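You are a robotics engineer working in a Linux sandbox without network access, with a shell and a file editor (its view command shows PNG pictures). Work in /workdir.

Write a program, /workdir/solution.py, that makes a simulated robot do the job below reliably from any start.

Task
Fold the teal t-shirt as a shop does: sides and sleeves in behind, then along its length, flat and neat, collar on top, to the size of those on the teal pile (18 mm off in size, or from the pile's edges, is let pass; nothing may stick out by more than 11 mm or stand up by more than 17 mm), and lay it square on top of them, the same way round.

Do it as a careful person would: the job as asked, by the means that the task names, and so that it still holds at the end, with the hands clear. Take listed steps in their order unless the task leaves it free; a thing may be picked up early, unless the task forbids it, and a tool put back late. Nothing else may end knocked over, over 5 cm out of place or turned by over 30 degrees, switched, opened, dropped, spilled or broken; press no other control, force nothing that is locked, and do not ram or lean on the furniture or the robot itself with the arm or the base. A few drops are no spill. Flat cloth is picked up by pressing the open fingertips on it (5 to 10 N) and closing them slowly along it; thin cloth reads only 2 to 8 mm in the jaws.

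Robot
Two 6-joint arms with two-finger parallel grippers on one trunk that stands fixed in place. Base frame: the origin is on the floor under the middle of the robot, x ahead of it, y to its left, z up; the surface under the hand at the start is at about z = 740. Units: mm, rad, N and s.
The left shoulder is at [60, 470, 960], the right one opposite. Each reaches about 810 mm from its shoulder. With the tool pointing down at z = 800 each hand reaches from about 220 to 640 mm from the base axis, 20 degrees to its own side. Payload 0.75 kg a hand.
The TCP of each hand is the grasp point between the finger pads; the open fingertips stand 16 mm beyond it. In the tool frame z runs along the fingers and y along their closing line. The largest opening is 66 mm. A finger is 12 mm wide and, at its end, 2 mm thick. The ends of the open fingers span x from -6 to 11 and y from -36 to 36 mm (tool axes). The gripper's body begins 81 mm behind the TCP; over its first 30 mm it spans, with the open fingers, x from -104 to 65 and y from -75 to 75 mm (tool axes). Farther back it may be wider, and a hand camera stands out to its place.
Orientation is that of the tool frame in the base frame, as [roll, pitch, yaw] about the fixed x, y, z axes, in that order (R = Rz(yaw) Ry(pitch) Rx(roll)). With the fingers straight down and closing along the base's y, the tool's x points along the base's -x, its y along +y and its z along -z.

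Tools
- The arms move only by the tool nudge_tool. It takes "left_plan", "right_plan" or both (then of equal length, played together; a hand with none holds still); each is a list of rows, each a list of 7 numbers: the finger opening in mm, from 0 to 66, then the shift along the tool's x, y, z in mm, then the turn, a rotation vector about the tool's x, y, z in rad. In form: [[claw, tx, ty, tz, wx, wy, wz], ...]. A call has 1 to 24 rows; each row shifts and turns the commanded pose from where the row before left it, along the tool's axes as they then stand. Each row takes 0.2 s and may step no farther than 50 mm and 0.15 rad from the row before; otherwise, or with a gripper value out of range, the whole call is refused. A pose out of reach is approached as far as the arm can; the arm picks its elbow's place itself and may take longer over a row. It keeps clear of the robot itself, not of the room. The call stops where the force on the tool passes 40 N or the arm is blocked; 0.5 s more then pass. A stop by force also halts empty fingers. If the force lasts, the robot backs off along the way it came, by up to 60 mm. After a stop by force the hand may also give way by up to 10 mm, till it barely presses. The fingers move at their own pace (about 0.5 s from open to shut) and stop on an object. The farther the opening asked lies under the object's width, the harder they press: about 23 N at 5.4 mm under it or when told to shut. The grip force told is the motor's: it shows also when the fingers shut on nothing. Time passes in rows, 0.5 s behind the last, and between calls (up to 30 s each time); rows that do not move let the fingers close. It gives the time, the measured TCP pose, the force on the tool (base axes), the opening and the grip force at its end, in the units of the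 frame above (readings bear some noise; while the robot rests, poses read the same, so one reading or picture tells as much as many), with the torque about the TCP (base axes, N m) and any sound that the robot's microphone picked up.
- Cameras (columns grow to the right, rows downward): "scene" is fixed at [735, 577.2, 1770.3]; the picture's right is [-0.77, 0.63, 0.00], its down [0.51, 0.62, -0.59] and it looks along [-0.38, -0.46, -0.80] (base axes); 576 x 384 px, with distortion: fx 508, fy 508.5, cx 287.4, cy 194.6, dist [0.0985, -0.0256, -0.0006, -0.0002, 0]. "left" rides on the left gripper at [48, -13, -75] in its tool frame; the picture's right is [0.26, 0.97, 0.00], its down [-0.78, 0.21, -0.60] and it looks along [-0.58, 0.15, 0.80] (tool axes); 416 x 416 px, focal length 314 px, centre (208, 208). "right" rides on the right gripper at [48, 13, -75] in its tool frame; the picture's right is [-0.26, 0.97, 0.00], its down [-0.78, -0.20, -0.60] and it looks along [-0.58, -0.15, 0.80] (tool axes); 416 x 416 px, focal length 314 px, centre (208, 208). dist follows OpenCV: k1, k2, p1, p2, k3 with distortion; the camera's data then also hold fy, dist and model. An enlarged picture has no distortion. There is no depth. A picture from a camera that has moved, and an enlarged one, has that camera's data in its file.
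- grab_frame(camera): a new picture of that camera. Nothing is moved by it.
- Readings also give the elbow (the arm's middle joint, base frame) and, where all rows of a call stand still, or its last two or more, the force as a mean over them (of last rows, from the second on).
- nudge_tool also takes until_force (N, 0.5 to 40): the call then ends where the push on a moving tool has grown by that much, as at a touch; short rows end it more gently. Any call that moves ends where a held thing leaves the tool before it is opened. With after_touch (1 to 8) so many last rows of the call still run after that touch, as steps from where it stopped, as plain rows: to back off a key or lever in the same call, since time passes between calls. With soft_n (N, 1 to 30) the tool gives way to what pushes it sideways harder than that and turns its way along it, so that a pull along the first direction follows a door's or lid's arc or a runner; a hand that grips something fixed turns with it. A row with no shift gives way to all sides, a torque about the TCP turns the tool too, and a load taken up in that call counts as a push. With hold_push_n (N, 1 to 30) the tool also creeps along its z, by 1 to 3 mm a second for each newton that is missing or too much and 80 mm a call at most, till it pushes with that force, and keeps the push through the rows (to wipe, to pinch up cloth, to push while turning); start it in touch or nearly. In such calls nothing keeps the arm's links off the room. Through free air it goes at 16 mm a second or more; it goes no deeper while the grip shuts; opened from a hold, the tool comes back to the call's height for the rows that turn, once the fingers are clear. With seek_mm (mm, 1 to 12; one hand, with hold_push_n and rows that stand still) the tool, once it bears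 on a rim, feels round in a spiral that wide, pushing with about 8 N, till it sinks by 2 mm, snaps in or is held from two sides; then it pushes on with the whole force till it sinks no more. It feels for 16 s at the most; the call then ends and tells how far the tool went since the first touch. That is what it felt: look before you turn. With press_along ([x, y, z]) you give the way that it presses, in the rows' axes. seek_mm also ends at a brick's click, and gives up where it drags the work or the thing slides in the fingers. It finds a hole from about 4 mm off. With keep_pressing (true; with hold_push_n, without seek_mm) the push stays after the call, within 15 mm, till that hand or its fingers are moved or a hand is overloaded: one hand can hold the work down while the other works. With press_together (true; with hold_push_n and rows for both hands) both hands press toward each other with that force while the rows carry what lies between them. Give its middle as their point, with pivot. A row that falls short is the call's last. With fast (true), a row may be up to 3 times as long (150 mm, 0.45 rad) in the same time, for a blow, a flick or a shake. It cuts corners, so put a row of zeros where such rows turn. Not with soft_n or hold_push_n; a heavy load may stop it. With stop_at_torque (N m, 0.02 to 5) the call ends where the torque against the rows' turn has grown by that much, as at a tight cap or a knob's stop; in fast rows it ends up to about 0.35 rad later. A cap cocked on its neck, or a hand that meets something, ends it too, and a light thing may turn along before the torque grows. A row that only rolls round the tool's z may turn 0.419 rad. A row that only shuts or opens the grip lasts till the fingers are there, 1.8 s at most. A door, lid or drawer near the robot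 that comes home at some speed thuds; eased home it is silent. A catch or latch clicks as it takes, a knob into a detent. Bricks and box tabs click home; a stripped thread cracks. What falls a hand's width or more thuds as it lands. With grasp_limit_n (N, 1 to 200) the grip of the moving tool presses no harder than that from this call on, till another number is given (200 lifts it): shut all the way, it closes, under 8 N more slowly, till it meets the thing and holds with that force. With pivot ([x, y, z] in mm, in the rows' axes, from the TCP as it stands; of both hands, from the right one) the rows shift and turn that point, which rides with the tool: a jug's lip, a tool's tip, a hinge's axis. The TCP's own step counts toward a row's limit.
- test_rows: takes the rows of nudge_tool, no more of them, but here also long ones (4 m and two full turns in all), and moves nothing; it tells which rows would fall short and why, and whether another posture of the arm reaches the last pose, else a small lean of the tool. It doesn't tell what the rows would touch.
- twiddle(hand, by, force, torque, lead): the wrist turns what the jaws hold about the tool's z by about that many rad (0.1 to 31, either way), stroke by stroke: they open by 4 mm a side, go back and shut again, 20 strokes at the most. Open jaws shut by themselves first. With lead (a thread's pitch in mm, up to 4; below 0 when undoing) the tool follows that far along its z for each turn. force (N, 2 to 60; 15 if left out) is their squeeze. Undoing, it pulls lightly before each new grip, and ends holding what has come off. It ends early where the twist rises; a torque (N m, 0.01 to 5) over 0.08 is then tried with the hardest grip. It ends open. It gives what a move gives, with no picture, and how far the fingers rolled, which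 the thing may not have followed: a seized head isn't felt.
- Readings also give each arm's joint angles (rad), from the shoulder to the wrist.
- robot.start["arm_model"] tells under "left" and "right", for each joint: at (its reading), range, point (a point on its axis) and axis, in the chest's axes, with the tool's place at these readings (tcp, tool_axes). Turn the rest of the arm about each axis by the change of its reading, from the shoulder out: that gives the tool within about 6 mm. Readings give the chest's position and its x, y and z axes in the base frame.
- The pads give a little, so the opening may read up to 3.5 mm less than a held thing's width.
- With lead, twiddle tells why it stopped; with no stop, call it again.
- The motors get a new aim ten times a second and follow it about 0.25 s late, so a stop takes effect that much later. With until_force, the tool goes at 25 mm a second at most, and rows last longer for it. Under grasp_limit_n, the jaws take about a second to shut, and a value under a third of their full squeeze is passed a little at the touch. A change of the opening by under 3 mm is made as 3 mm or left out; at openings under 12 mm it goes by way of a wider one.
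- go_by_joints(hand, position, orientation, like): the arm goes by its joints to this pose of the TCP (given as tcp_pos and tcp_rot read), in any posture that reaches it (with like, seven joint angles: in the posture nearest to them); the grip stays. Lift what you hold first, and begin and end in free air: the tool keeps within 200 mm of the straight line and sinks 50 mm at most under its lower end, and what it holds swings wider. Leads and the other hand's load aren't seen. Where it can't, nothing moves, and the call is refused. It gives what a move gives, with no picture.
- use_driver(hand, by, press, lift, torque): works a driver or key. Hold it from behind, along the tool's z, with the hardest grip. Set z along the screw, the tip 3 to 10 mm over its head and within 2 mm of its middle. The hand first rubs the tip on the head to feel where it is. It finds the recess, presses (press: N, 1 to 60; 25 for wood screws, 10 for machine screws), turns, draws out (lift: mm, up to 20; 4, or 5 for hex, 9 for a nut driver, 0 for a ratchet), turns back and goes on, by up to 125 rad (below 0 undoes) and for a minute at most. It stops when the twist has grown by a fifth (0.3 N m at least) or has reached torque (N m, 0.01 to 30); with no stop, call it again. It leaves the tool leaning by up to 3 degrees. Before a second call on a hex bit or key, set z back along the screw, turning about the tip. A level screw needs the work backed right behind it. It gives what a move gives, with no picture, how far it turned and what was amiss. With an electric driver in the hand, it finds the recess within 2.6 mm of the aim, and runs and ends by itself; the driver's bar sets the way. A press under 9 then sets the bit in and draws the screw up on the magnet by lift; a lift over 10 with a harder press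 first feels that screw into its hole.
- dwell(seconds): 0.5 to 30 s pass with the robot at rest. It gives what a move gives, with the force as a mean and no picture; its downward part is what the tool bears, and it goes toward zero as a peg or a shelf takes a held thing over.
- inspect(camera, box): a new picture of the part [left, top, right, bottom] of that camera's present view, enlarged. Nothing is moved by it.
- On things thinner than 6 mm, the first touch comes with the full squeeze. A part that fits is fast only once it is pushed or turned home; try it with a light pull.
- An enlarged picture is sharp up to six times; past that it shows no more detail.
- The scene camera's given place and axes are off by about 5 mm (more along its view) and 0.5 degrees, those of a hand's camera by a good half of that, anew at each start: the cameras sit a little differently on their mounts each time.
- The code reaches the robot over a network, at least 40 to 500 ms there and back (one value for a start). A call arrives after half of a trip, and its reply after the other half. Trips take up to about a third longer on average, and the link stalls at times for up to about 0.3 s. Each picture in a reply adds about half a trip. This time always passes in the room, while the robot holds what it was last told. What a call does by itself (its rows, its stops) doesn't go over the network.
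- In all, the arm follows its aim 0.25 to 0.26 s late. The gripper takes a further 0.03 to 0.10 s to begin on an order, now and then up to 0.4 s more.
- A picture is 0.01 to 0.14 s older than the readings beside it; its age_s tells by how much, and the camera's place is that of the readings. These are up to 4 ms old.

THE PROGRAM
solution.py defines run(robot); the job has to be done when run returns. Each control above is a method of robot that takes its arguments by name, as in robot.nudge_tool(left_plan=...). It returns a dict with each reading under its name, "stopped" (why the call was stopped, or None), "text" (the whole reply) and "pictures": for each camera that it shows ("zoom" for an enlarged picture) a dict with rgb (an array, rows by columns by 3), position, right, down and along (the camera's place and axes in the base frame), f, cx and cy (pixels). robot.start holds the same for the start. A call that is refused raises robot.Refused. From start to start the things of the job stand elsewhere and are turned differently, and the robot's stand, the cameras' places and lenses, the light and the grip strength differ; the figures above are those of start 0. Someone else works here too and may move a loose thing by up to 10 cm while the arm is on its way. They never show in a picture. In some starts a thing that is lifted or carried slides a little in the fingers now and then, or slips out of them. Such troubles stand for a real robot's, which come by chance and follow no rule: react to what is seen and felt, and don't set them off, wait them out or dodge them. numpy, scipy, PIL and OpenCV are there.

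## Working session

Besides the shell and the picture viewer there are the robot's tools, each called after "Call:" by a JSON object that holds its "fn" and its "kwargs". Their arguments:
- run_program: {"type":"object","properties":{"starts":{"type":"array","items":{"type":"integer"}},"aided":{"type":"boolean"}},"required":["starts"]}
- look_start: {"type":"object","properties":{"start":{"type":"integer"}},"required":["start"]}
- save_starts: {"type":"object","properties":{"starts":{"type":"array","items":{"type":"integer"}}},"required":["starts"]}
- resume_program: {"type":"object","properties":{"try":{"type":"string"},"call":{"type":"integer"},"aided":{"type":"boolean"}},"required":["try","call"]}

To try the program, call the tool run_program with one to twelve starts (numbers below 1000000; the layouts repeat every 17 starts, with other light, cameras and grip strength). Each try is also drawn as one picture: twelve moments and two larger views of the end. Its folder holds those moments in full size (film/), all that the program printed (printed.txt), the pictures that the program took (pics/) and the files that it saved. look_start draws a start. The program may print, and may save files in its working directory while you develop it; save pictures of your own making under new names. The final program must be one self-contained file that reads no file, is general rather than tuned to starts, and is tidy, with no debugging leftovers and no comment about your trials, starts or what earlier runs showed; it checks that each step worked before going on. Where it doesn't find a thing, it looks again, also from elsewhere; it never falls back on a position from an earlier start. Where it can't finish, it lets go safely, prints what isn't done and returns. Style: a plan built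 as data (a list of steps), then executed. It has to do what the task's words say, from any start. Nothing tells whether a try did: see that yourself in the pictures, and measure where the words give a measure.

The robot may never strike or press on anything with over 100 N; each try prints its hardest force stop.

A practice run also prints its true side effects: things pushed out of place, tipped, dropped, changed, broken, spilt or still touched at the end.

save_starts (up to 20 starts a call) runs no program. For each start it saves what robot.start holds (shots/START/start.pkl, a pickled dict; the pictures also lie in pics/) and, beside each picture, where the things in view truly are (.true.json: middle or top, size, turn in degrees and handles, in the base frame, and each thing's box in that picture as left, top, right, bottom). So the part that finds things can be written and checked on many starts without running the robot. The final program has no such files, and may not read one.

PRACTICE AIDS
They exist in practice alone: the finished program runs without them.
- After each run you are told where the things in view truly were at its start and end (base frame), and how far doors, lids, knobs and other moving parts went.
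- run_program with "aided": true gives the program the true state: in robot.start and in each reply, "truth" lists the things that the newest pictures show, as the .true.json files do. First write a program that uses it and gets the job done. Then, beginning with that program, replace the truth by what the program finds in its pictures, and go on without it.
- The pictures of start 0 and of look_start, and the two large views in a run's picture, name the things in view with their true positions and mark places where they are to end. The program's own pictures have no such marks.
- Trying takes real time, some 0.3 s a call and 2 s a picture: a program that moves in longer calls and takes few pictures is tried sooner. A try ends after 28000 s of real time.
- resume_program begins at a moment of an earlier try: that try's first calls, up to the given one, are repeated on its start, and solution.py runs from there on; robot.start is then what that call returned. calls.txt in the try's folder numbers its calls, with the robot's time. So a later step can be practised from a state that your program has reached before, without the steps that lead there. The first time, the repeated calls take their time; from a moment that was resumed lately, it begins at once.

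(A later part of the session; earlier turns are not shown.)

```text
truly, at the start (base frame, mm): teal t-shirt middle [432.0, 64.0, 766.0], its own corners (two of the hem, then the upper outer ends) [[372.0, 61.0, 746.0], [413.0, 96.0, 742.0], [429.0, 29.0, 741.0], [481.0, 201.0, 747.0]], the middle of its top edge [482.0, 86.0, 742.0], 20% lying open; blue card box right front ear middle [332.0, 361.0, 741.0], turned to -0.0 degrees (shut 90.0, open 0.0); blue card box right side middle [433.0, 361.0, 741.0], turned to 0.0 degrees (shut 90.0, open 0.0); blue card box right back ear middle [532.0, 361.0, 741.0], turned to 0.0 degrees (shut 90.0, open 0.0); blue card box front wall middle [334.0, 480.0, 741.0], turned to -0.0 degrees (shut 90.0, open 0.0); blue card box wall top middle [308.0, 480.0, 741.0], turned to -0.0 degrees (shut 90.0, open 0.0); blue card box inner wall middle [283.0, 480.0, 741.0], turned to 0.0 degrees (shut 90.0, open 0.0); blue card box middle [433.0, 480.0, 741.0], turned -90.0 degrees; blue card box back wall middle [533.0, 480.0, 741.0], turned to -0.0 degrees (shut 90.0, open 0.0); blue card box right lid wing middle [629.0, 371.0, 741.0], turned to 0.0 degrees (shut 90.0, open 0.0)
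truly, at the end (base frame, mm): teal t-shirt middle [451.0, -387.0, 794.0], its own corners (two of the hem, then the upper outer ends) [[567.0, -385.0, 788.0], [554.0, -467.0, 790.0], [473.0, -414.0, 801.0], [499.0, -381.0, 786.0]], the middle of its top edge [555.0, -452.0, 790.0], 28% lying open; blue card box right front ear middle [332.0, 361.0, 742.0], turned to 0.0 degrees (shut 90.0, open 0.0); blue card box right side middle [433.0, 361.0, 742.0], turned to -0.0 degrees (shut 90.0, open 0.0); blue card box front wall middle [334.0, 480.0, 742.0], turned to -0.0 degrees (shut 90.0, open 0.0); blue card box wall top middle [308.0, 480.0, 742.0], turned to 0.0 degrees (shut 90.0, open 0.0); blue card box inner wall middle [283.0, 480.0, 742.0], turned to 0.0 degrees (shut 90.0, open 0.0); blue card box middle [433.0, 480.0, 742.0], turned -90.0 degrees; blue card box right back ear middle [532.0, 361.0, 742.0], turned to 0.0 degrees (shut 90.0, open 0.0); blue card box back wall middle [533.0, 480.0, 742.0], turned to -0.0 degrees (shut 90.0, open 0.0); blue card box left front ear middle [332.0, 599.0, 742.0], turned to 0.0 degrees (shut 90.0, open 0.0); blue card box right lid wing middle [629.0, 371.0, 741.0], turned to -0.0 degrees (shut 90.0, open 0.0); blue card box left side middle [433.0, 599.0, 742.0], turned to -0.0 degrees (shut 90.0, open 0.0); blue card box lid middle [627.0, 480.0, 741.0], turned to 0.0 degrees (shut 90.0, open 0.0)
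truly, parts that move: blue card box right front ear turns from 90 (shut) to 0 (open) degrees: -0 at the start, -0 to -0 on the way, 0 at the end; blue card box right side turns from 90 (shut) to 0 (open) degrees: 0 at the start, 0 to 0 on the way, -0 at the end; blue card box right back ear turns from 90 (shut) to 0 (open) degrees: 0 at the start, 0 to 0 on the way, 0 at the end; blue card box front wall turns from 90 (shut) to 0 (open) degrees: -0 at the start, -0 to -0 on the way, -0 at the end; blue card box wall top turns from 90 (shut) to 0 (open) degrees: -0 at the start, -0 to -0 on the way, 0 at the end; blue card box inner wall turns from 90 (shut) to 0 (open) degrees: 0 at the start, 0 to 0 on the way, 0 at the end; blue card box back wall turns from 90 (shut) to 0 (open) degrees: -0 at the start, -0 to -0 on the way, -0 at the end; blue card box right lid wing turns from 90 (shut) to 0 (open) degrees: 0 at the start, 0 to 0 on the way, -0 at the end
0 s: find the pile and the shirt
31 s: take the shirt by a corner
50 s: take the opposite corner
85 s: take both sleeves
111 s: lay the shirt out by its sleeves
130 s: lay it flat by its hem
177 s: tuck in the first side and sleeve
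220 s: tuck in the second side and sleeve
256 s: slide the pile within reach
321 s: fold the shirt along its length onto the pile
359 s: pat the folded shirt flat
372 s: check that it lies square
  it measures 222 by 240 mm
377 s: slide the pile back
425 s: check its size
  it measures 222 by 240 mm
427 s: free the hands
435 s: put down what is left in them
435 s: leave the pile in its place
435 s: move the hands clear

start 118: the program ran to its end; ended at 363 s after 150 calls; force stops 0; side effects: none; picture: runs/027_start118/film.png
truly, at the start (base frame, mm): teal t-shirt middle [544.0, 92.0, 766.0], its own corners (two of the hem, then the upper outer ends) [[484.0, 89.0, 746.0], [525.0, 124.0, 742.0], [542.0, 57.0, 741.0], [592.0, 230.0, 747.0]], the middle of its top edge [594.0, 114.0, 742.0], 20% lying open; blue card box right front ear middle [332.0, 361.0, 741.0], turned to -0.0 degrees (shut 90.0, open 0.0); blue card box right side middle [433.0, 361.0, 741.0], turned to 0.0 degrees (shut 90.0, open 0.0); blue card box right back ear middle [532.0, 361.0, 741.0], turned to 0.0 degrees (shut 90.0, open 0.0); blue card box front wall middle [334.0, 480.0, 741.0], turned to -0.0 degrees (shut 90.0, open 0.0); blue card box wall top middle [308.0, 480.0, 741.0], turned to -0.0 degrees (shut 90.0, open 0.0); blue card box inner wall middle [283.0, 480.0, 741.0], turned to 0.0 degrees (shut 90.0, open 0.0); blue card box middle [433.0, 480.0, 741.0], turned -90.0 degrees; blue card box right lid wing middle [629.0, 371.0, 741.0], turned to 0.0 degrees (shut 90.0, open 0.0); blue card box back wall middle [533.0, 480.0, 741.0], turned to -0.0 degrees (shut 90.0, open 0.0)
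truly, at the end (base frame, mm): teal t-shirt middle [494.0, -498.0, 795.0], its own corners (two of the hem, then the upper outer ends) [[537.0, -441.0, 797.0], [634.0, -534.0, 790.0], [549.0, -479.0, 786.0], [538.0, -447.0, 787.0]], the middle of its top edge [606.0, -453.0, 783.0], 27% lying open; blue card box right front ear middle [332.0, 361.0, 741.0], turned to 0.0 degrees (shut 90.0, open 0.0); blue card box right side middle [433.0, 361.0, 741.0], turned to -0.0 degrees (shut 90.0, open 0.0); blue card box front wall middle [334.0, 480.0, 741.0], turned to -0.0 degrees (shut 90.0, open 0.0); blue card box wall top middle [308.0, 480.0, 741.0], turned to 0.0 degrees (shut 90.0, open 0.0); blue card box inner wall middle [283.0, 480.0, 741.0], turned to 0.0 degrees (shut 90.0, open 0.0); folded teal t-shirt middle [498.0, -501.0, 771.0], turned -62.0 degrees; blue card box middle [433.0, 480.0, 741.0], turned -90.0 degrees; blue card box right back ear middle [532.0, 361.0, 741.0], turned to 0.0 degrees (shut 90.0, open 0.0); folded teal t-shirt middle [506.0, -492.0, 750.0], turned -64.0 degrees; blue card box back wall middle [533.0, 480.0, 741.0], turned to -0.0 degrees (shut 90.0, open 0.0); blue card box right lid wing middle [629.0, 371.0, 741.0], turned to 0.0 degrees (shut 90.0, open 0.0); blue card box lid middle [627.0, 480.0, 741.0], turned to 0.0 degrees (shut 90.0, open 0.0)
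truly, parts that move: blue card box right front ear turns from 90 (shut) to 0 (open) degrees: -0 at the start, -0 to -0 on the way, 0 at the end; blue card box right side turns from 90 (shut) to 0 (open) degrees: 0 at the start, 0 to 0 on the way, -0 at the end; blue card box right back ear turns from 90 (shut) to 0 (open) degrees: 0 at the start, 0 to 0 on the way, 0 at the end; blue card box front wall turns from 90 (shut) to 0 (open) degrees: -0 at the start, -0 to -0 on the way, -0 at the end; blue card box wall top turns from 90 (shut) to 0 (open) degrees: -0 at the start, -0 to -0 on the way, 0 at the end; blue card box inner wall turns from 90 (shut) to 0 (open) degrees: 0 at the start, 0 to 0 on the way, 0 at the end; blue card box right lid wing turns from 90 (shut) to 0 (open) degrees: 0 at the start, 0 to 0 on the way, 0 at the end; blue card box back wall turns from 90 (shut) to 0 (open) degrees: -0 at the start, -0 to -0 on the way, -0 at the end
0 s: find the pile and the shirt
29 s: take the shirt by a corner
53 s: take the opposite corner
80 s: take both sleeves
105 s: lay the shirt out by its sleeves
130 s: lay it flat by its hem
170 s: tuck in the first side and sleeve
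207 s: tuck in the second side and sleeve
242 s: slide the pile within reach
278 s: fold the shirt along its length onto the pile
312 s: pat the folded shirt flat
325 s: check that it lies square
  it measures 217 by 243 mm
330 s: slide the pile back
351 s: check its size
  it measures 218 by 244 mm
353 s: free the hands
361 s: put down what is left in them
361 s: leave the pile in its place
361 s: move the hands clear

start 104: the program ran to its end; ended at 330 s after 147 calls; force stops 0; side effects: none; picture: runs/027_start104/film.png
truly, at the start (base frame, mm): teal t-shirt middle [354.0, 35.0, 766.0], its own corners (two of the hem, then the upper outer ends) [[295.0, 24.0, 746.0], [331.0, 65.0, 742.0], [357.0, 0.0, 741.0], [383.0, 178.0, 747.0]], the middle of its top edge [401.0, 64.0, 742.0], 20% lying open; blue card box right back ear middle [432.0, 361.0, 741.0], turned to 0.0 degrees (shut 90.0, open 0.0); blue card box right side middle [333.0, 361.0, 741.0], turned to 0.0 degrees (shut 90.0, open 0.0); blue card box right lid wing middle [529.0, 371.0, 741.0], turned to 0.0 degrees (shut 90.0, open 0.0); blue card box back wall middle [433.0, 480.0, 741.0], turned to -0.0 degrees (shut 90.0, open 0.0); blue card box middle [333.0, 480.0, 741.0], turned -90.0 degrees; blue card box lid middle [527.0, 480.0, 741.0], turned to 0.0 degrees (shut 90.0, open 0.0); blue card box lid flap middle [616.0, 480.0, 741.0], turned to 0.0 degrees (shut 90.0, open 0.0); blue card box front wall middle [234.0, 480.0, 741.0], turned to -0.0 degrees (shut 90.0, open 0.0); blue card box left back ear middle [432.0, 599.0, 741.0], turned to 0.0 degrees (shut 90.0, open 0.0); blue card box wall top middle [208.0, 480.0, 741.0], turned to -0.0 degrees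 (shut 90.0, open 0.0); blue card box left lid wing middle [529.0, 589.0, 741.0], turned to 0.0 degrees (shut 90.0, open 0.0); blue card box left side middle [333.0, 599.0, 741.0], turned to 0.0 degrees (shut 90.0, open 0.0); blue card box inner wall middle [183.0, 480.0, 741.0], turned to 0.0 degrees (shut 90.0, open 0.0); box leaflet middle [747.0, 480.0, 873.0], turned -90.0 degrees
truly, at the end (base frame, mm): teal t-shirt middle [454.0, -458.0, 794.0], its own corners (two of the hem, then the upper outer ends) [[534.0, -373.0, 783.0], [560.0, -474.0, 789.0], [517.0, -419.0, 782.0], [507.0, -454.0, 797.0]], the middle of its top edge [576.0, -426.0, 783.0], 28% lying open; blue card box right side middle [333.0, 361.0, 741.0], turned to -0.0 degrees (shut 90.0, open 0.0); blue card box right back ear middle [432.0, 361.0, 741.0], turned to 0.0 degrees (shut 90.0, open 0.0); folded teal t-shirt middle [457.0, -453.0, 771.0], turned -69.0 degrees; blue card box right front ear middle [231.0, 361.0, 741.0], turned to 0.0 degrees (shut 90.0, open 0.0); blue card box middle [333.0, 480.0, 741.0], turned -90.0 degrees; folded teal t-shirt middle [468.0, -446.0, 750.0], turned -69.0 degrees; blue card box back wall middle [432.0, 480.0, 741.0], turned to -0.0 degrees (shut 90.0, open 0.0); blue card box right lid wing middle [529.0, 371.0, 741.0], turned to 0.0 degrees (shut 90.0, open 0.0); blue card box front wall middle [234.0, 480.0, 741.0], turned to -0.0 degrees (shut 90.0, open 0.0); blue card box wall top middle [208.0, 480.0, 741.0], turned to 0.0 degrees (shut 90.0, open 0.0); blue card box lid middle [526.0, 480.0, 741.0], turned to 0.0 degrees (shut 90.0, open 0.0); blue card box inner wall middle [183.0, 480.0, 741.0], turned to 0.0 degrees (shut 90.0,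 open 0.0); blue card box lid flap middle [616.0, 480.0, 741.0], turned to 0.0 degrees (shut 90.0, open 0.0)
truly, parts that move: blue card box right back ear turns from 90 (shut) to 0 (open) degrees: 0 at the start, 0 to 0 on the way, 0 at the end; blue card box right side turns from 90 (shut) to 0 (open) degrees: 0 at the start, 0 to 0 on the way, -0 at the end; blue card box right lid wing turns from 90 (shut) to 0 (open) degrees: 0 at the start, 0 to 0 on the way, 0 at the end; blue card box back wall turns from 90 (shut) to 0 (open) degrees: -0 at the start, -0 to -0 on the way, -0 at the end; blue card box lid turns from 90 (shut) to 0 (open) degrees: 0 at the start, 0 to 0 on the way, 0 at the end; blue card box lid flap turns from 90 (shut) to 0 (open) degrees: 0 at the start, 0 to 0 on the way, 0 at the end; blue card box front wall turns from 90 (shut) to 0 (open) degrees: -0 at the start, -0 to -0 on the way, -0 at the end; blue card box left back ear turns from 90 (shut) to 0 (open) degrees: 0 at the start, 0 to 0 on the way, 0 at the end
0 s: find the pile and the shirt
24 s: take the shirt by a corner
42 s: take the opposite corner
66 s: take both sleeves
92 s: lay the shirt out by its sleeves
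113 s: lay it flat by its hem
151 s: tuck in the first side and sleeve
186 s: tuck in the second side and sleeve
218 s: slide the pile within reach
250 s: fold the shirt along its length onto the pile
284 s: pat the folded shirt flat
297 s: check that it lies square
  it measures 219 by 244 mm
302 s: slide the pile back
319 s: check its size
  it measures 218 by 245 mm
320 s: free the hands
328 s: put down what is left in them
328 s: leave the pile in its place
328 s: move the hands clear

start 106: the program ran to its end; ended at 381 s after 170 calls; force stops 0; side effects: none; picture: runs/027_start106/film.png
truly, at the start (base frame, mm): teal t-shirt middle [352.0, -45.0, 766.0], its own corners (two of the hem, then the upper outer ends) [[296.0, -65.0, 746.0], [325.0, -20.0, 742.0], [360.0, -79.0, 741.0], [358.0, 101.0, 747.0]], the middle of its top edge [394.0, -9.0, 742.0], 21% lying open; blue card box right side middle [333.0, 261.0, 741.0], turned to 0.0 degrees (shut 90.0, open 0.0); blue card box right back ear middle [432.0, 261.0, 741.0], turned to 0.0 degrees (shut 90.0, open 0.0); blue card box middle [333.0, 380.0, 741.0], turned -90.0 degrees; blue card box right lid wing middle [529.0, 271.0, 741.0], turned to 0.0 degrees (shut 90.0, open 0.0); blue card box front wall middle [234.0, 380.0, 741.0], turned to -0.0 degrees (shut 90.0, open 0.0); blue card box back wall middle [433.0, 380.0, 741.0], turned to -0.0 degrees (shut 90.0, open 0.0); blue card box lid middle [527.0, 380.0, 741.0], turned to 0.0 degrees (shut 90.0, open 0.0)
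truly, at the end (base frame, mm): teal t-shirt middle [367.0, -666.0, 795.0], its own corners (two of the hem, then the upper outer ends) [[458.0, -618.0, 789.0], [486.0, -687.0, 789.0], [414.0, -663.0, 793.0], [432.0, -650.0, 802.0]], the middle of its top edge [473.0, -616.0, 783.0], 26% lying open; blue card box middle [333.0, 380.0, 741.0], turned -90.0 degrees; blue card box right side middle [333.0, 261.0, 742.0], turned to 0.1 degrees (shut 90.0, open 0.0); blue card box back wall middle [433.0, 380.0, 741.0], turned to 0.0 degrees (shut 90.0, open 0.0); blue card box right back ear middle [432.0, 261.0, 742.0], turned to 0.1 degrees (shut 90.0, open 0.0); blue card box front wall middle [234.0, 380.0, 741.0], turned to -0.0 degrees (shut 90.0, open 0.0); blue card box right front ear middle [232.0, 261.0, 742.0], turned to 0.0 degrees (shut 90.0, open 0.0); blue card box wall top middle [208.0, 380.0, 741.0], turned to -0.0 degrees (shut 90.0, open 0.0); blue card box left side middle [333.0, 499.0, 742.0], turned to 0.0 degrees (shut 90.0, open 0.0); blue card box lid middle [527.0, 380.0, 741.0], turned to -0.0 degrees (shut 90.0, open 0.0); blue card box right lid wing middle [529.0, 271.0, 742.0], turned to 0.0 degrees (shut 90.0, open 0.0); blue card box left back ear middle [432.0, 499.0, 742.0], turned to 0.1 degrees (shut 90.0, open 0.0); blue card box inner wall middle [183.0, 380.0, 741.0], turned to 0.0 degrees (shut 90.0, open 0.0); blue card box left front ear middle [232.0, 499.0, 742.0], turned to -0.0 degrees (shut 90.0, open 0.0); blue card box left lid wing middle [529.0, 489.0, 742.0], turned to 0.0 degrees (shut 90.0, open 0.0); blue card box lid flap middle [616.0, 380.0, 741.0], turned to 0.0 degrees (shut 90.0, open 0.0)
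truly, parts that move: blue card box right side turns from 90 (shut) to 0 (open) degrees: 0 at the start, 0 to 0.1 on the way, 0.1 at the end; blue card box right back ear turns from 90 (shut) to 0 (open) degrees: 0 at the start, 0 to 0.1 on the way, 0.1 at the end; blue card box right lid wing turns from 90 (shut) to 0 (open) degrees: 0 at the start, 0 to 0 on the way, 0 at the end; blue card box front wall turns from 90 (shut) to 0 (open) degrees: -0 at the start, -0 to -0 on the way, -0 at the end; blue card box back wall turns from 90 (shut) to 0 (open) degrees: -0 at the start, -0 to -0 on the way, 0 at the end; blue card box lid turns from 90 (shut) to 0 (open) degrees: 0 at the start, 0 to 0 on the way, -0 at the end; blue card box right front ear turns from 90 (shut) to 0 (open) degrees: -0 at the start, -0 to -0 on the way, 0 at the end; blue card box inner wall turns from 90 (shut) to 0 (open) degrees: 0 at the start, 0 to 0 on the way, 0 at the end
0 s: find the pile and the shirt
24 s: take the shirt by a corner
41 s: take the opposite corner
70 s: take both sleeves
94 s: lay the shirt out by its sleeves
117 s: lay it flat by its hem
155 s: tuck in the first side and sleeve
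189 s: tuck in the second side and sleeve
220 s: slide the pile within reach
279 s: fold the shirt along its length onto the pile
310 s: pat the folded shirt flat
322 s: check that it lies square
  it measures 203 by 244 mm
327 s: slide the pile back
369 s: check its size
  it measures 204 by 245 mm
371 s: free the hands
379 s: put down what is left in them
379 s: leave the pile in its place
379 s: move the hands clear

start 107: the program ran to its end; ended at 325 s after 152 calls; force stops 0; side effects: none; picture: runs/027_start107/film.png
truly, at the start (base frame, mm): teal t-shirt middle [439.0, -117.0, 766.0], its own corners (two of the hem, then the upper outer ends) [[381.0, -133.0, 746.0], [413.0, -90.0, 742.0], [444.0, -152.0, 741.0], [457.0, 28.0, 747.0]], the middle of its top edge [484.0, -85.0, 742.0], 20% lying open; blue card box right front ear middle [281.0, 211.0, 741.0], turned to -0.0 degrees (shut 90.0, open 0.0); blue card box right side middle [383.0, 211.0, 741.0], turned to 0.0 degrees (shut 90.0, open 0.0); blue card box right back ear middle [482.0, 211.0, 741.0], turned to 0.0 degrees (shut 90.0, open 0.0); blue card box front wall middle [284.0, 330.0, 741.0], turned to -0.0 degrees (shut 90.0, open 0.0); blue card box middle [383.0, 330.0, 741.0], turned -90.0 degrees; blue card box wall top middle [258.0, 330.0, 741.0], turned to -0.0 degrees (shut 90.0, open 0.0); blue card box inner wall middle [233.0, 330.0, 741.0], turned to 0.0 degrees (shut 90.0, open 0.0); blue card box back wall middle [482.0, 330.0, 741.0], turned to -0.0 degrees (shut 90.0, open 0.0); blue card box right lid wing middle [579.0, 221.0, 741.0], turned to 0.0 degrees (shut 90.0, open 0.0); blue card box lid middle [576.0, 330.0, 741.0], turned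 to 0.0 degrees (shut 90.0, open 0.0); blue card box left front ear middle [281.0, 449.0, 741.0], turned to -0.0 degrees (shut 90.0, open 0.0); blue card box left side middle [383.0, 449.0, 741.0], turned to 0.0 degrees (shut 90.0, open 0.0)
truly, at the end (base frame, mm): teal t-shirt middle [423.0, -672.0, 793.0], its own corners (two of the hem, then the upper outer ends) [[538.0, -646.0, 786.0], [495.0, -742.0, 794.0], [451.0, -707.0, 798.0], [487.0, -681.0, 791.0]], the middle of its top edge [536.0, -718.0, 783.0], 28% lying open; blue card box middle [383.0, 331.0, 742.0], turned -90.0 degrees; blue card box front wall middle [284.0, 332.0, 742.0], turned to -0.0 degrees (shut 90.0, open 0.0); blue card box wall top middle [258.0, 332.0, 742.0], turned to 0.0 degrees (shut 90.0, open 0.0); blue card box inner wall middle [232.0, 332.0, 742.0], turned to -0.0 degrees (shut 90.0, open 0.0); blue card box left side middle [384.0, 451.0, 742.0], turned to 0.1 degrees (shut 90.0, open 0.0); blue card box right side middle [382.0, 212.0, 742.0], turned to -0.1 degrees (shut 90.0, open 0.0); blue card box back wall middle [482.0, 331.0, 742.0], turned to 0.0 degrees (shut 90.0, open 0.0); blue card box left front ear middle [282.0, 451.0, 742.0], turned to 0.0 degrees (shut 90.0, open 0.0); blue card box right front ear middle [281.0, 213.0, 742.0], turned to 0.0 degrees (shut 90.0, open 0.0); blue card box left back ear middle [482.0, 450.0, 742.0], turned to 0.1 degrees (shut 90.0, open 0.0); blue card box right back ear middle [481.0, 212.0, 742.0], turned to 0.1 degrees (shut 90.0, open 0.0); memory stick pack middle [370.0, 535.0, 748.0], turned -6.0 degrees; cased cassette middle [500.0, 522.0, 775.0], turned 0.0 degrees; badge tin middle [270.0, 535.0, 749.0],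 turned -78.0 degrees; blue card box lid middle [576.0, 331.0, 742.0], turned to -0.0 degrees (shut 90.0, open 0.0)
truly, parts that move: blue card box right front ear turns from 90 (shut) to 0 (open) degrees: -0 at the start, -0 to -0 on the way, 0 at the end; blue card box right side turns from 90 (shut) to 0 (open) degrees: 0 at the start, -0.1 to 0 on the way, -0.1 at the end; blue card box right back ear turns from 90 (shut) to 0 (open) degrees: 0 at the start, 0 to 0.1 on the way, 0.1 at the end; blue card box front wall turns from 90 (shut) to 0 (open) degrees: -0 at the start, -0 to -0 on the way, -0 at the end; blue card box wall top turns from 90 (shut) to 0 (open) degrees: -0 at the start, -0 to -0 on the way, 0 at the end; blue card box inner wall turns from 90 (shut) to 0 (open) degrees: 0 at the start, 0 to 0 on the way, -0 at the end; blue card box back wall turns from 90 (shut) to 0 (open) degrees: -0 at the start, -0 to -0 on the way, 0 at the end; blue card box right lid wing turns from 90 (shut) to 0 (open) degrees: 0 at the start, 0 to 0 on the way, -0 at the end
0 s: find the pile and the shirt
23 s: take the shirt by a corner
41 s: take the opposite corner
64 s: take both sleeves
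84 s: lay the shirt out by its sleeves
100 s: lay it flat by its hem
138 s: tuck in the first side and sleeve
172 s: tuck in the second side and sleeve
203 s: slide the pile within reach
240 s: fold the shirt along its length onto the pile
275 s: pat the folded shirt flat
287 s: check that it lies square
  it measures 226 by 243 mm
292 s: slide the pile back
313 s: check its size
  it measures 224 by 243 mm
315 s: free the hands
323 s: put down what is left in them
323 s: leave the pile in its place
323 s: move the hands clear

start 134: the program ran to its end; ended at 389 s after 171 calls; force stops 2, the hardest at 40 N; side effects: none; picture: runs/027_start134/film.png
truly, at the start (base frame, mm): teal t-shirt middle [490.0, -160.0, 766.0], its own corners (two of the hem, then the upper outer ends) [[438.0, -190.0, 746.0], [458.0, -140.0, 742.0], [504.0, -192.0, 741.0], [470.0, -16.0, 747.0]], the middle of its top edge [525.0, -117.0, 742.0], 21% lying open; blue card box right front ear middle [332.0, 161.0, 741.0], turned to -0.0 degrees (shut 90.0, open 0.0); blue card box right side middle [433.0, 161.0, 741.0], turned to 0.0 degrees (shut 90.0, open 0.0); blue card box front wall middle [334.0, 280.0, 741.0], turned to -0.0 degrees (shut 90.0, open 0.0); blue card box wall top middle [308.0, 280.0, 741.0], turned to -0.0 degrees (shut 90.0, open 0.0); blue card box inner wall middle [283.0, 280.0, 741.0], turned to 0.0 degrees (shut 90.0, open 0.0); blue card box right back ear middle [532.0, 161.0, 741.0], turned to 0.0 degrees (shut 90.0, open 0.0); blue card box middle [433.0, 280.0, 741.0], turned -90.0 degrees; blue card box back wall middle [533.0, 280.0, 741.0], turned to -0.0 degrees (shut 90.0, open 0.0); blue card box right lid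 wing middle [629.0, 171.0, 741.0], turned to 0.0 degrees (shut 90.0, open 0.0); blue card box left side middle [433.0, 399.0, 741.0], turned to 0.0 degrees (shut 90.0, open 0.0); blue card box lid middle [627.0, 280.0, 741.0], turned to 0.0 degrees (shut 90.0, open 0.0); blue card box left back ear middle [532.0, 399.0, 741.0], turned to 0.0 degrees (shut 90.0, open 0.0)
truly, at the end (base frame, mm): teal t-shirt middle [511.0, -681.0, 793.0], its own corners (two of the hem, then the upper outer ends) [[630.0, -701.0, 786.0], [580.0, -786.0, 788.0], [542.0, -692.0, 792.0], [583.0, -683.0, 795.0]], the middle of its top edge [619.0, -731.0, 783.0], 27% lying open; blue card box front wall middle [335.0, 281.0, 742.0], turned to 0.0 degrees (shut 90.0, open 0.0); blue card box wall top middle [309.0, 281.0, 742.0], turned to -0.0 degrees (shut 90.0, open 0.0); blue card box left front ear middle [333.0, 400.0, 742.0], turned to 0.0 degrees (shut 90.0, open 0.0); blue card box inner wall middle [284.0, 281.0, 742.0], turned to 0.0 degrees (shut 90.0, open 0.0); blue card box middle [435.0, 281.0, 742.0], turned -90.0 degrees; blue card box left side middle [434.0, 400.0, 742.0], turned to 0.1 degrees (shut 90.0, open 0.0); badge tin middle [320.0, 485.0, 749.0], turned -78.0 degrees; memory stick pack middle [420.0, 485.0, 748.0], turned -6.0 degrees; blue card box right front ear middle [333.0, 162.0, 742.0], turned to 0.1 degrees (shut 90.0, open 0.0); blue card box back wall middle [534.0, 281.0, 742.0], turned to -0.0 degrees (shut 90.0, open 0.0); blue card box right side middle [435.0, 162.0, 742.0], turned to -0.2 degrees (shut 90.0, open 0.0); blue card box left back ear middle [533.0, 400.0, 742.0], turned to 0.0 degrees (shut 90.0, open 0.0); cased cassette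 middle [550.0, 471.0, 775.0], turned 0.0 degrees; blue card box right back ear middle [533.0, 162.0, 742.0], turned to 0.2 degrees (shut 90.0, open 0.0); blue card box lid middle [628.0, 281.0, 742.0], turned to 0.0 degrees (shut 90.0, open 0.0)
truly, parts that move: blue card box right front ear turns from 90 (shut) to 0 (open) degrees: -0 at the start, -0.6 to 0.1 on the way, 0.1 at the end; blue card box right side turns from 90 (shut) to 0 (open) degrees: 0 at the start, -0.3 to 0 on the way, -0.2 at the end; blue card box front wall turns from 90 (shut) to 0 (open) degrees: -0 at the start, -0 to -0 on the way, 0 at the end; blue card box wall top turns from 90 (shut) to 0 (open) degrees: -0 at the start, -0 to -0 on the way, -0 at the end; blue card box inner wall turns from 90 (shut) to 0 (open) degrees: 0 at the start, 0 to 0 on the way, 0 at the end; blue card box right back ear turns from 90 (shut) to 0 (open) degrees: 0 at the start, 0 to 0.2 on the way, 0.2 at the end; blue card box back wall turns from 90 (shut) to 0 (open) degrees: -0 at the start, -0 to -0 on the way, -0 at the end; blue card box right lid wing turns from 90 (shut) to 0 (open) degrees: 0 at the start, 0 to 0 on the way, -0 at the end
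0 s: find the pile and the shirt
27 s: take the shirt by a corner
44 s: take the opposite corner
68 s: take both sleeves
89 s: lay the shirt out by its sleeves
108 s: lay it flat by its hem
152 s: tuck in the first side and sleeve
188 s: tuck in the second side and sleeve
216 s: slide the pile within reach
282 s: fold the shirt along its length onto the pile
318 s: pat the folded shirt flat
330 s: check that it lies square
  it measures 217 by 241 mm
335 s: slide the pile back
377 s: check its size
  it measures 219 by 241 mm
378 s: free the hands
387 s: put down what is left in them
387 s: leave the pile in its place
387 s: move the hands clear

start 114: the program ran to its end; ended at 418 s after 169 calls; force stops 1, the hardest at 61 N; side effects: none; picture: runs/027_start114/film.png
truly, at the start (base frame, mm): teal t-shirt middle [552.0, 118.0, 766.0], its own corners (two of the hem, then the upper outer ends) [[508.0, 78.0, 746.0], [517.0, 131.0, 742.0], [573.0, 90.0, 741.0], [502.0, 255.0, 747.0]], the middle of its top edge [577.0, 168.0, 742.0], 20% lying open; blue card box right front ear middle [332.0, 361.0, 741.0], turned to -0.0 degrees (shut 90.0, open 0.0); blue card box right side middle [433.0, 361.0, 741.0], turned to 0.0 degrees (shut 90.0, open 0.0); blue card box front wall middle [334.0, 480.0, 741.0], turned to -0.0 degrees (shut 90.0, open 0.0); blue card box wall top middle [308.0, 480.0, 741.0], turned to -0.0 degrees (shut 90.0, open 0.0); blue card box right back ear middle [532.0, 361.0, 741.0], turned to 0.0 degrees (shut 90.0, open 0.0); blue card box inner wall middle [283.0, 480.0, 741.0], turned to 0.0 degrees (shut 90.0, open 0.0); blue card box middle [433.0, 480.0, 741.0], turned -90.0 degrees; blue card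 box back wall middle [533.0, 480.0, 741.0], turned to -0.0 degrees (shut 90.0, open 0.0); blue card box right lid wing middle [629.0, 371.0, 741.0], turned to 0.0 degrees (shut 90.0, open 0.0); blue card box left front ear middle [332.0, 599.0, 741.0], turned to -0.0 degrees (shut 90.0, open 0.0)
truly, at the end (base frame, mm): teal t-shirt middle [535.0, -515.0, 792.0], its own corners (two of the hem, then the upper outer ends) [[636.0, -450.0, 787.0], [647.0, -551.0, 786.0], [596.0, -513.0, 791.0], [586.0, -491.0, 790.0]], the middle of its top edge [661.0, -517.0, 782.0], 29% lying open; blue card box right front ear middle [332.0, 361.0, 741.0], turned to -0.0 degrees (shut 90.0, open 0.0); blue card box right side middle [433.0, 361.0, 741.0], turned to -0.0 degrees (shut 90.0, open 0.0); blue card box front wall middle [334.0, 480.0, 741.0], turned to -0.0 degrees (shut 90.0, open 0.0); blue card box wall top middle [308.0, 480.0, 741.0], turned to 0.0 degrees (shut 90.0, open 0.0); blue card box middle [433.0, 480.0, 741.0], turned -90.0 degrees; blue card box inner wall middle [283.0, 480.0, 741.0], turned to 0.0 degrees (shut 90.0, open 0.0); blue card box right back ear middle [532.0, 361.0, 741.0], turned to 0.0 degrees (shut 90.0, open 0.0); folded teal t-shirt middle [540.0, -511.0, 771.0], turned -84.0 degrees; blue card box back wall middle [533.0, 480.0, 741.0], turned to -0.0 degrees (shut 90.0, open 0.0); folded teal t-shirt middle [545.0, -501.0, 750.0], turned -83.0 degrees; blue card box left front ear middle [332.0, 599.0, 741.0], turned to -0.0 degrees (shut 90.0, open 0.0); blue card box right lid wing middle [629.0, 371.0, 741.0], turned to 0.0 degrees (shut 90.0, open 0.0); blue card box left side middle [433.0, 599.0, 741.0], turned to 0.0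 degrees (shut 90.0, open 0.0); blue card box lid middle [627.0, 480.0, 741.0], turned to 0.0 degrees (shut 90.0, open 0.0); blue card box left back ear middle [532.0, 599.0, 741.0], turned to 0.0 degrees (shut 90.0, open 0.0)
truly, parts that move: blue card box right front ear turns from 90 (shut) to 0 (open) degrees: -0 at the start, -0 to -0 on the way, -0 at the end; blue card box right side turns from 90 (shut) to 0 (open) degrees: 0 at the start, 0 to 0 on the way, -0 at the end; blue card box front wall turns from 90 (shut) to 0 (open) degrees: -0 at the start, -0 to -0 on the way, -0 at the end; blue card box wall top turns from 90 (shut) to 0 (open) degrees: -0 at the start, -0 to -0 on the way, 0 at the end; blue card box right back ear turns from 90 (shut) to 0 (open) degrees: 0 at the start, 0 to 0 on the way, 0 at the end; blue card box inner wall turns from 90 (shut) to 0 (open) degrees: 0 at the start, 0 to 0 on the way, 0 at the end; blue card box back wall turns from 90 (shut) to 0 (open) degrees: -0 at the start, -0 to -0 on the way, -0 at the end; blue card box right lid wing turns from 90 (shut) to 0 (open) degrees: 0 at the start, 0 to 0 on the way, 0 at the end
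0 s: find the pile and the shirt
30 s: take the shirt by a corner
49 s: take the opposite corner
81 s: take both sleeves
107 s: lay the shirt out by its sleeves
131 s: lay it flat by its hem
173 s: tuck in the first side and sleeve
206 s: tuck in the second side and sleeve
242 s: slide the pile within reach
307 s: fold the shirt along its length onto the pile
344 s: pat the folded shirt flat
357 s: check that it lies square
  it measures 227 by 246 mm
362 s: slide the pile back
406 s: check its size
  it measures 225 by 244 mm
408 s: free the hands
416 s: put down what is left in them
416 s: leave the pile in its place
416 s: move the hands clear
```

```bash
cd /workdir && md5sum solution.py && cat r3.py && cat rp.py && ls && ls tries 2>/dev/null | tail -30
```

```text
4861fb4370b7ac4194894a6e9f481e78  solution.py
from rp import *
from multiprocessing import Pool
def one(s):
    V=load('026',s); S=steps('026',s); ims=[]; out=[]
    for k,(t,n) in enumerate(S):
        if n.startswith('slide the pile within'):
            vs=before(V,t,4); sh=P.Map(vs,6).pieces()[0]; collar,along=P.strip_of(sh,P.way(np.pi/2+P.STRIP_TURN))
            e=sh.edges(collar,along,np.arange(50,451,50)); em=sh.emblem()
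            out.append(f'{s} collar {collar.round()} ang {P.angle_of(along)-np.pi/2:.2f} widths {np.diff(e,axis=0)[0].round()} em {P.spin(em-collar,-P.angle_of(along)).round()}')
            a=draw(vs,6,box=np.array([230,-170,560,380]),zoom=2,text=f'{s} f1 {t}')
        if n.startswith('fold the shirt'):
            v=before(V,t,1); m=np.any([p.mask for p in P.Map(v,36).pieces(least=15000)],0); pile,fit=P.fit_pile(m,np.array([*v[0].eye[:2],.25]),np.arange(-.1,.6,.025),0)
        if n=='check the folded shirt':
            v=before(V,S[k+1][0],1); c=pile[:2]; b=draw(v,53,box=np.array([c[0]-165,c[1]-165,c[0]+165,c[1]+165]),zoom=2,text=f'{s} g {t}',polys=[outline_at(pile)])
            p=P.Map(v,53).pieces(~P.footprint(pile,70),15000)[0]; u=P.way(pile[2]); e=p.edges(c,u,np.arange(-90,91,30))
            out.append(f'    pile {pile.round(2)} fit {fit:.2f} R {e[0].round()} L {e[1].round()} ends {p.span(c,u).round()} em {P.spin(p.emblem()-c,-pile[2]).round()}')
            ims.append(np.hstack([a[:328],b[:328]]))
    return ims,out
if __name__=='__main__':
    with Pool(2) as p: R=p.map(one,[85,87,88,89,90,91,92,93,97,98,99])
    sheet(sum([r[0] for r in R],[]),2,290); print('\n'.join(sum([r[1] for r in R],[])))
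"""rebuilds calibrated views of a tidy run"""
import sys,os,glob,json,pickle,numpy as np,cv2
sys.path.insert(0,'/workdir'); import solution as P
np.set_printoptions(suppress=True,precision=2,linewidth=220)
def load(run,start):
    d=f'/workdir/runs/{run}_start{start}'; views=[]
    times=[float(l.split()[1]) for l in open(d+'/calls.txt') if 'grab_frame' in l]
    for f,t in zip([f for f in sorted(glob.glob(d+'/pics/*.json')) if not os.path.basename(f).startswith('000') and 'true' not in f],times):
        j=json.load(open(f)); h='left' if 'left' in f else 'right'; j['rgb']=cv2.imread(f[:-4]+'png')[...,::-1].copy()
        C=np.column_stack([j[k] for k in ('right','down','along')]); u,_,v=np.linalg.svd(P.CAMERA[h][1]); R=C@(u@v).T; u,_,v=np.linalg.svd(R); R=u@v
        view=P.View(h,j,P.pose_of(h,np.array(j['position'])-R@P.CAMERA[h][0],R)); view.rgb=j['rgb']; view.t=t; views.append(view)
    c=P.Calibration()
    if os.path.exists(d+'/cal.npy'): c.values=np.load(d+'/cal.npy')
    else:
        for reach in (70,16): c.fit(views[:16],reach)
        np.save(d+'/cal.npy',c.values)
    c.correct(views); return views
def cell_of(xy): return (np.asarray(xy,float)-P.CORNER)/P.CELL
def draw(views,height=0.,pts=(),polys=(),box=None,zoom=1,text='',mask=None):
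    out=np.zeros(P.MAP_SHAPE+(3,),'u1'); W=np.zeros(P.MAP_SHAPE)
    for v in views:
        seen=v.from_above(height)[3]; w=seen/(np.linalg.norm(P.MAP-v.eye[:2],axis=2)+0.35*(v.eye[2]-P.TABLE))
        im=cv2.remap(v.rgb,v.pixels(P.MAP,height),None,cv2.INTER_LINEAR); b=w>W; out[b]=im[b]; W[b]=w[b]
    if mask is not None: out[mask&~P.shrunk(mask,2)]=(255,0,0)
    out=cv2.resize(out,None,fx=zoom,fy=zoom,interpolation=cv2.INTER_CUBIC)
    c=lambda p:tuple(int(round((t+.5)*zoom-.5)) for t in cell_of(p[:2])[::-1])
    for x in range(200,900,100):
        for y in range(-800,600,100): cv2.circle(out,c((x,y)),1 if y and x!=400 else 2,(255,255,0),-1)
    for k,p in enumerate(pts): cv2.circle(out,c(p),3,[(255,0,0),(255,0,255),(0,0,255),(255,255,255)][k%4],1)
    for k,Q in enumerate(polys): cv2.polylines(out,[np.array([c(p) for p in Q],'i4')],True,[(255,0,0),(255,0,255),(0,0,255)][k%3],1)
    if box is not None:
        (i0,j0),(i1,j1)=(np.clip(cell_of(b),0,None).astype(int)*zoom for b in (box[:2],box[2:])); out=out[i0:i1,j0:j1]
    out=np.ascontiguousarray(out[::-1,::-1,::-1]); cv2.putText(out,text,(3,12),0,0.45,(0,255,255)); return out
def outline_at(p): return [p[:2]+P.spin(np.array(k)*[122,107.5],p[2]) for k in ((1,1),(1,-1),(-1,-1),(-1,1))]
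def steps(run,start):
    return [(float(l.split()[0]),l.split(': ',1)[1].strip()) for l in open(f'/workdir/runs/{run}_start{start}/printed.txt') if l[0].isdigit()]
def sheet(ims,cols,H=None,name='/tmp/a.png'):
    if H: ims=[cv2.resize(i,(i.shape[1]*H//i.shape[0],H),interpolation=cv2.INTER_AREA) for i in ims]
    h=max(i.shape[0] for i in ims); w=max(i.shape[1] for i in ims); ims=[np.pad(i,((0,h-i.shape[0]),(0,w-i.shape[1]),(0,0))) for i in ims]
    while len(ims)%cols: ims.append(ims[0]*0)
    cv2.imwrite(name,np.vstack([np.hstack(ims[k:k+cols]) for k in range(0,len(ims),cols)]))
def before(views,t,n): return [v for v in views if v.t<=t+1.4][-n:]
__pycache__
af.py
b.sh
d2
d3
d4
dev
endp.py
errs.py
fg.py
fl.py
g.py
gaps.py
gp.py
hang.py
hm.py
ld.py
lint.py
m3.sh
m4.sh
mk.sh
mock.py
mont.py
neck.py
ph.py
pics
pk.py
pushes.py
r.py
r1.py
r2.py
r3.py
r4.py
r5.py
r6.py
rg.py
rp.py
runs
shots
sim
solution.py
sq.py
start0
sv.py
t_fit.py
tk.py
```

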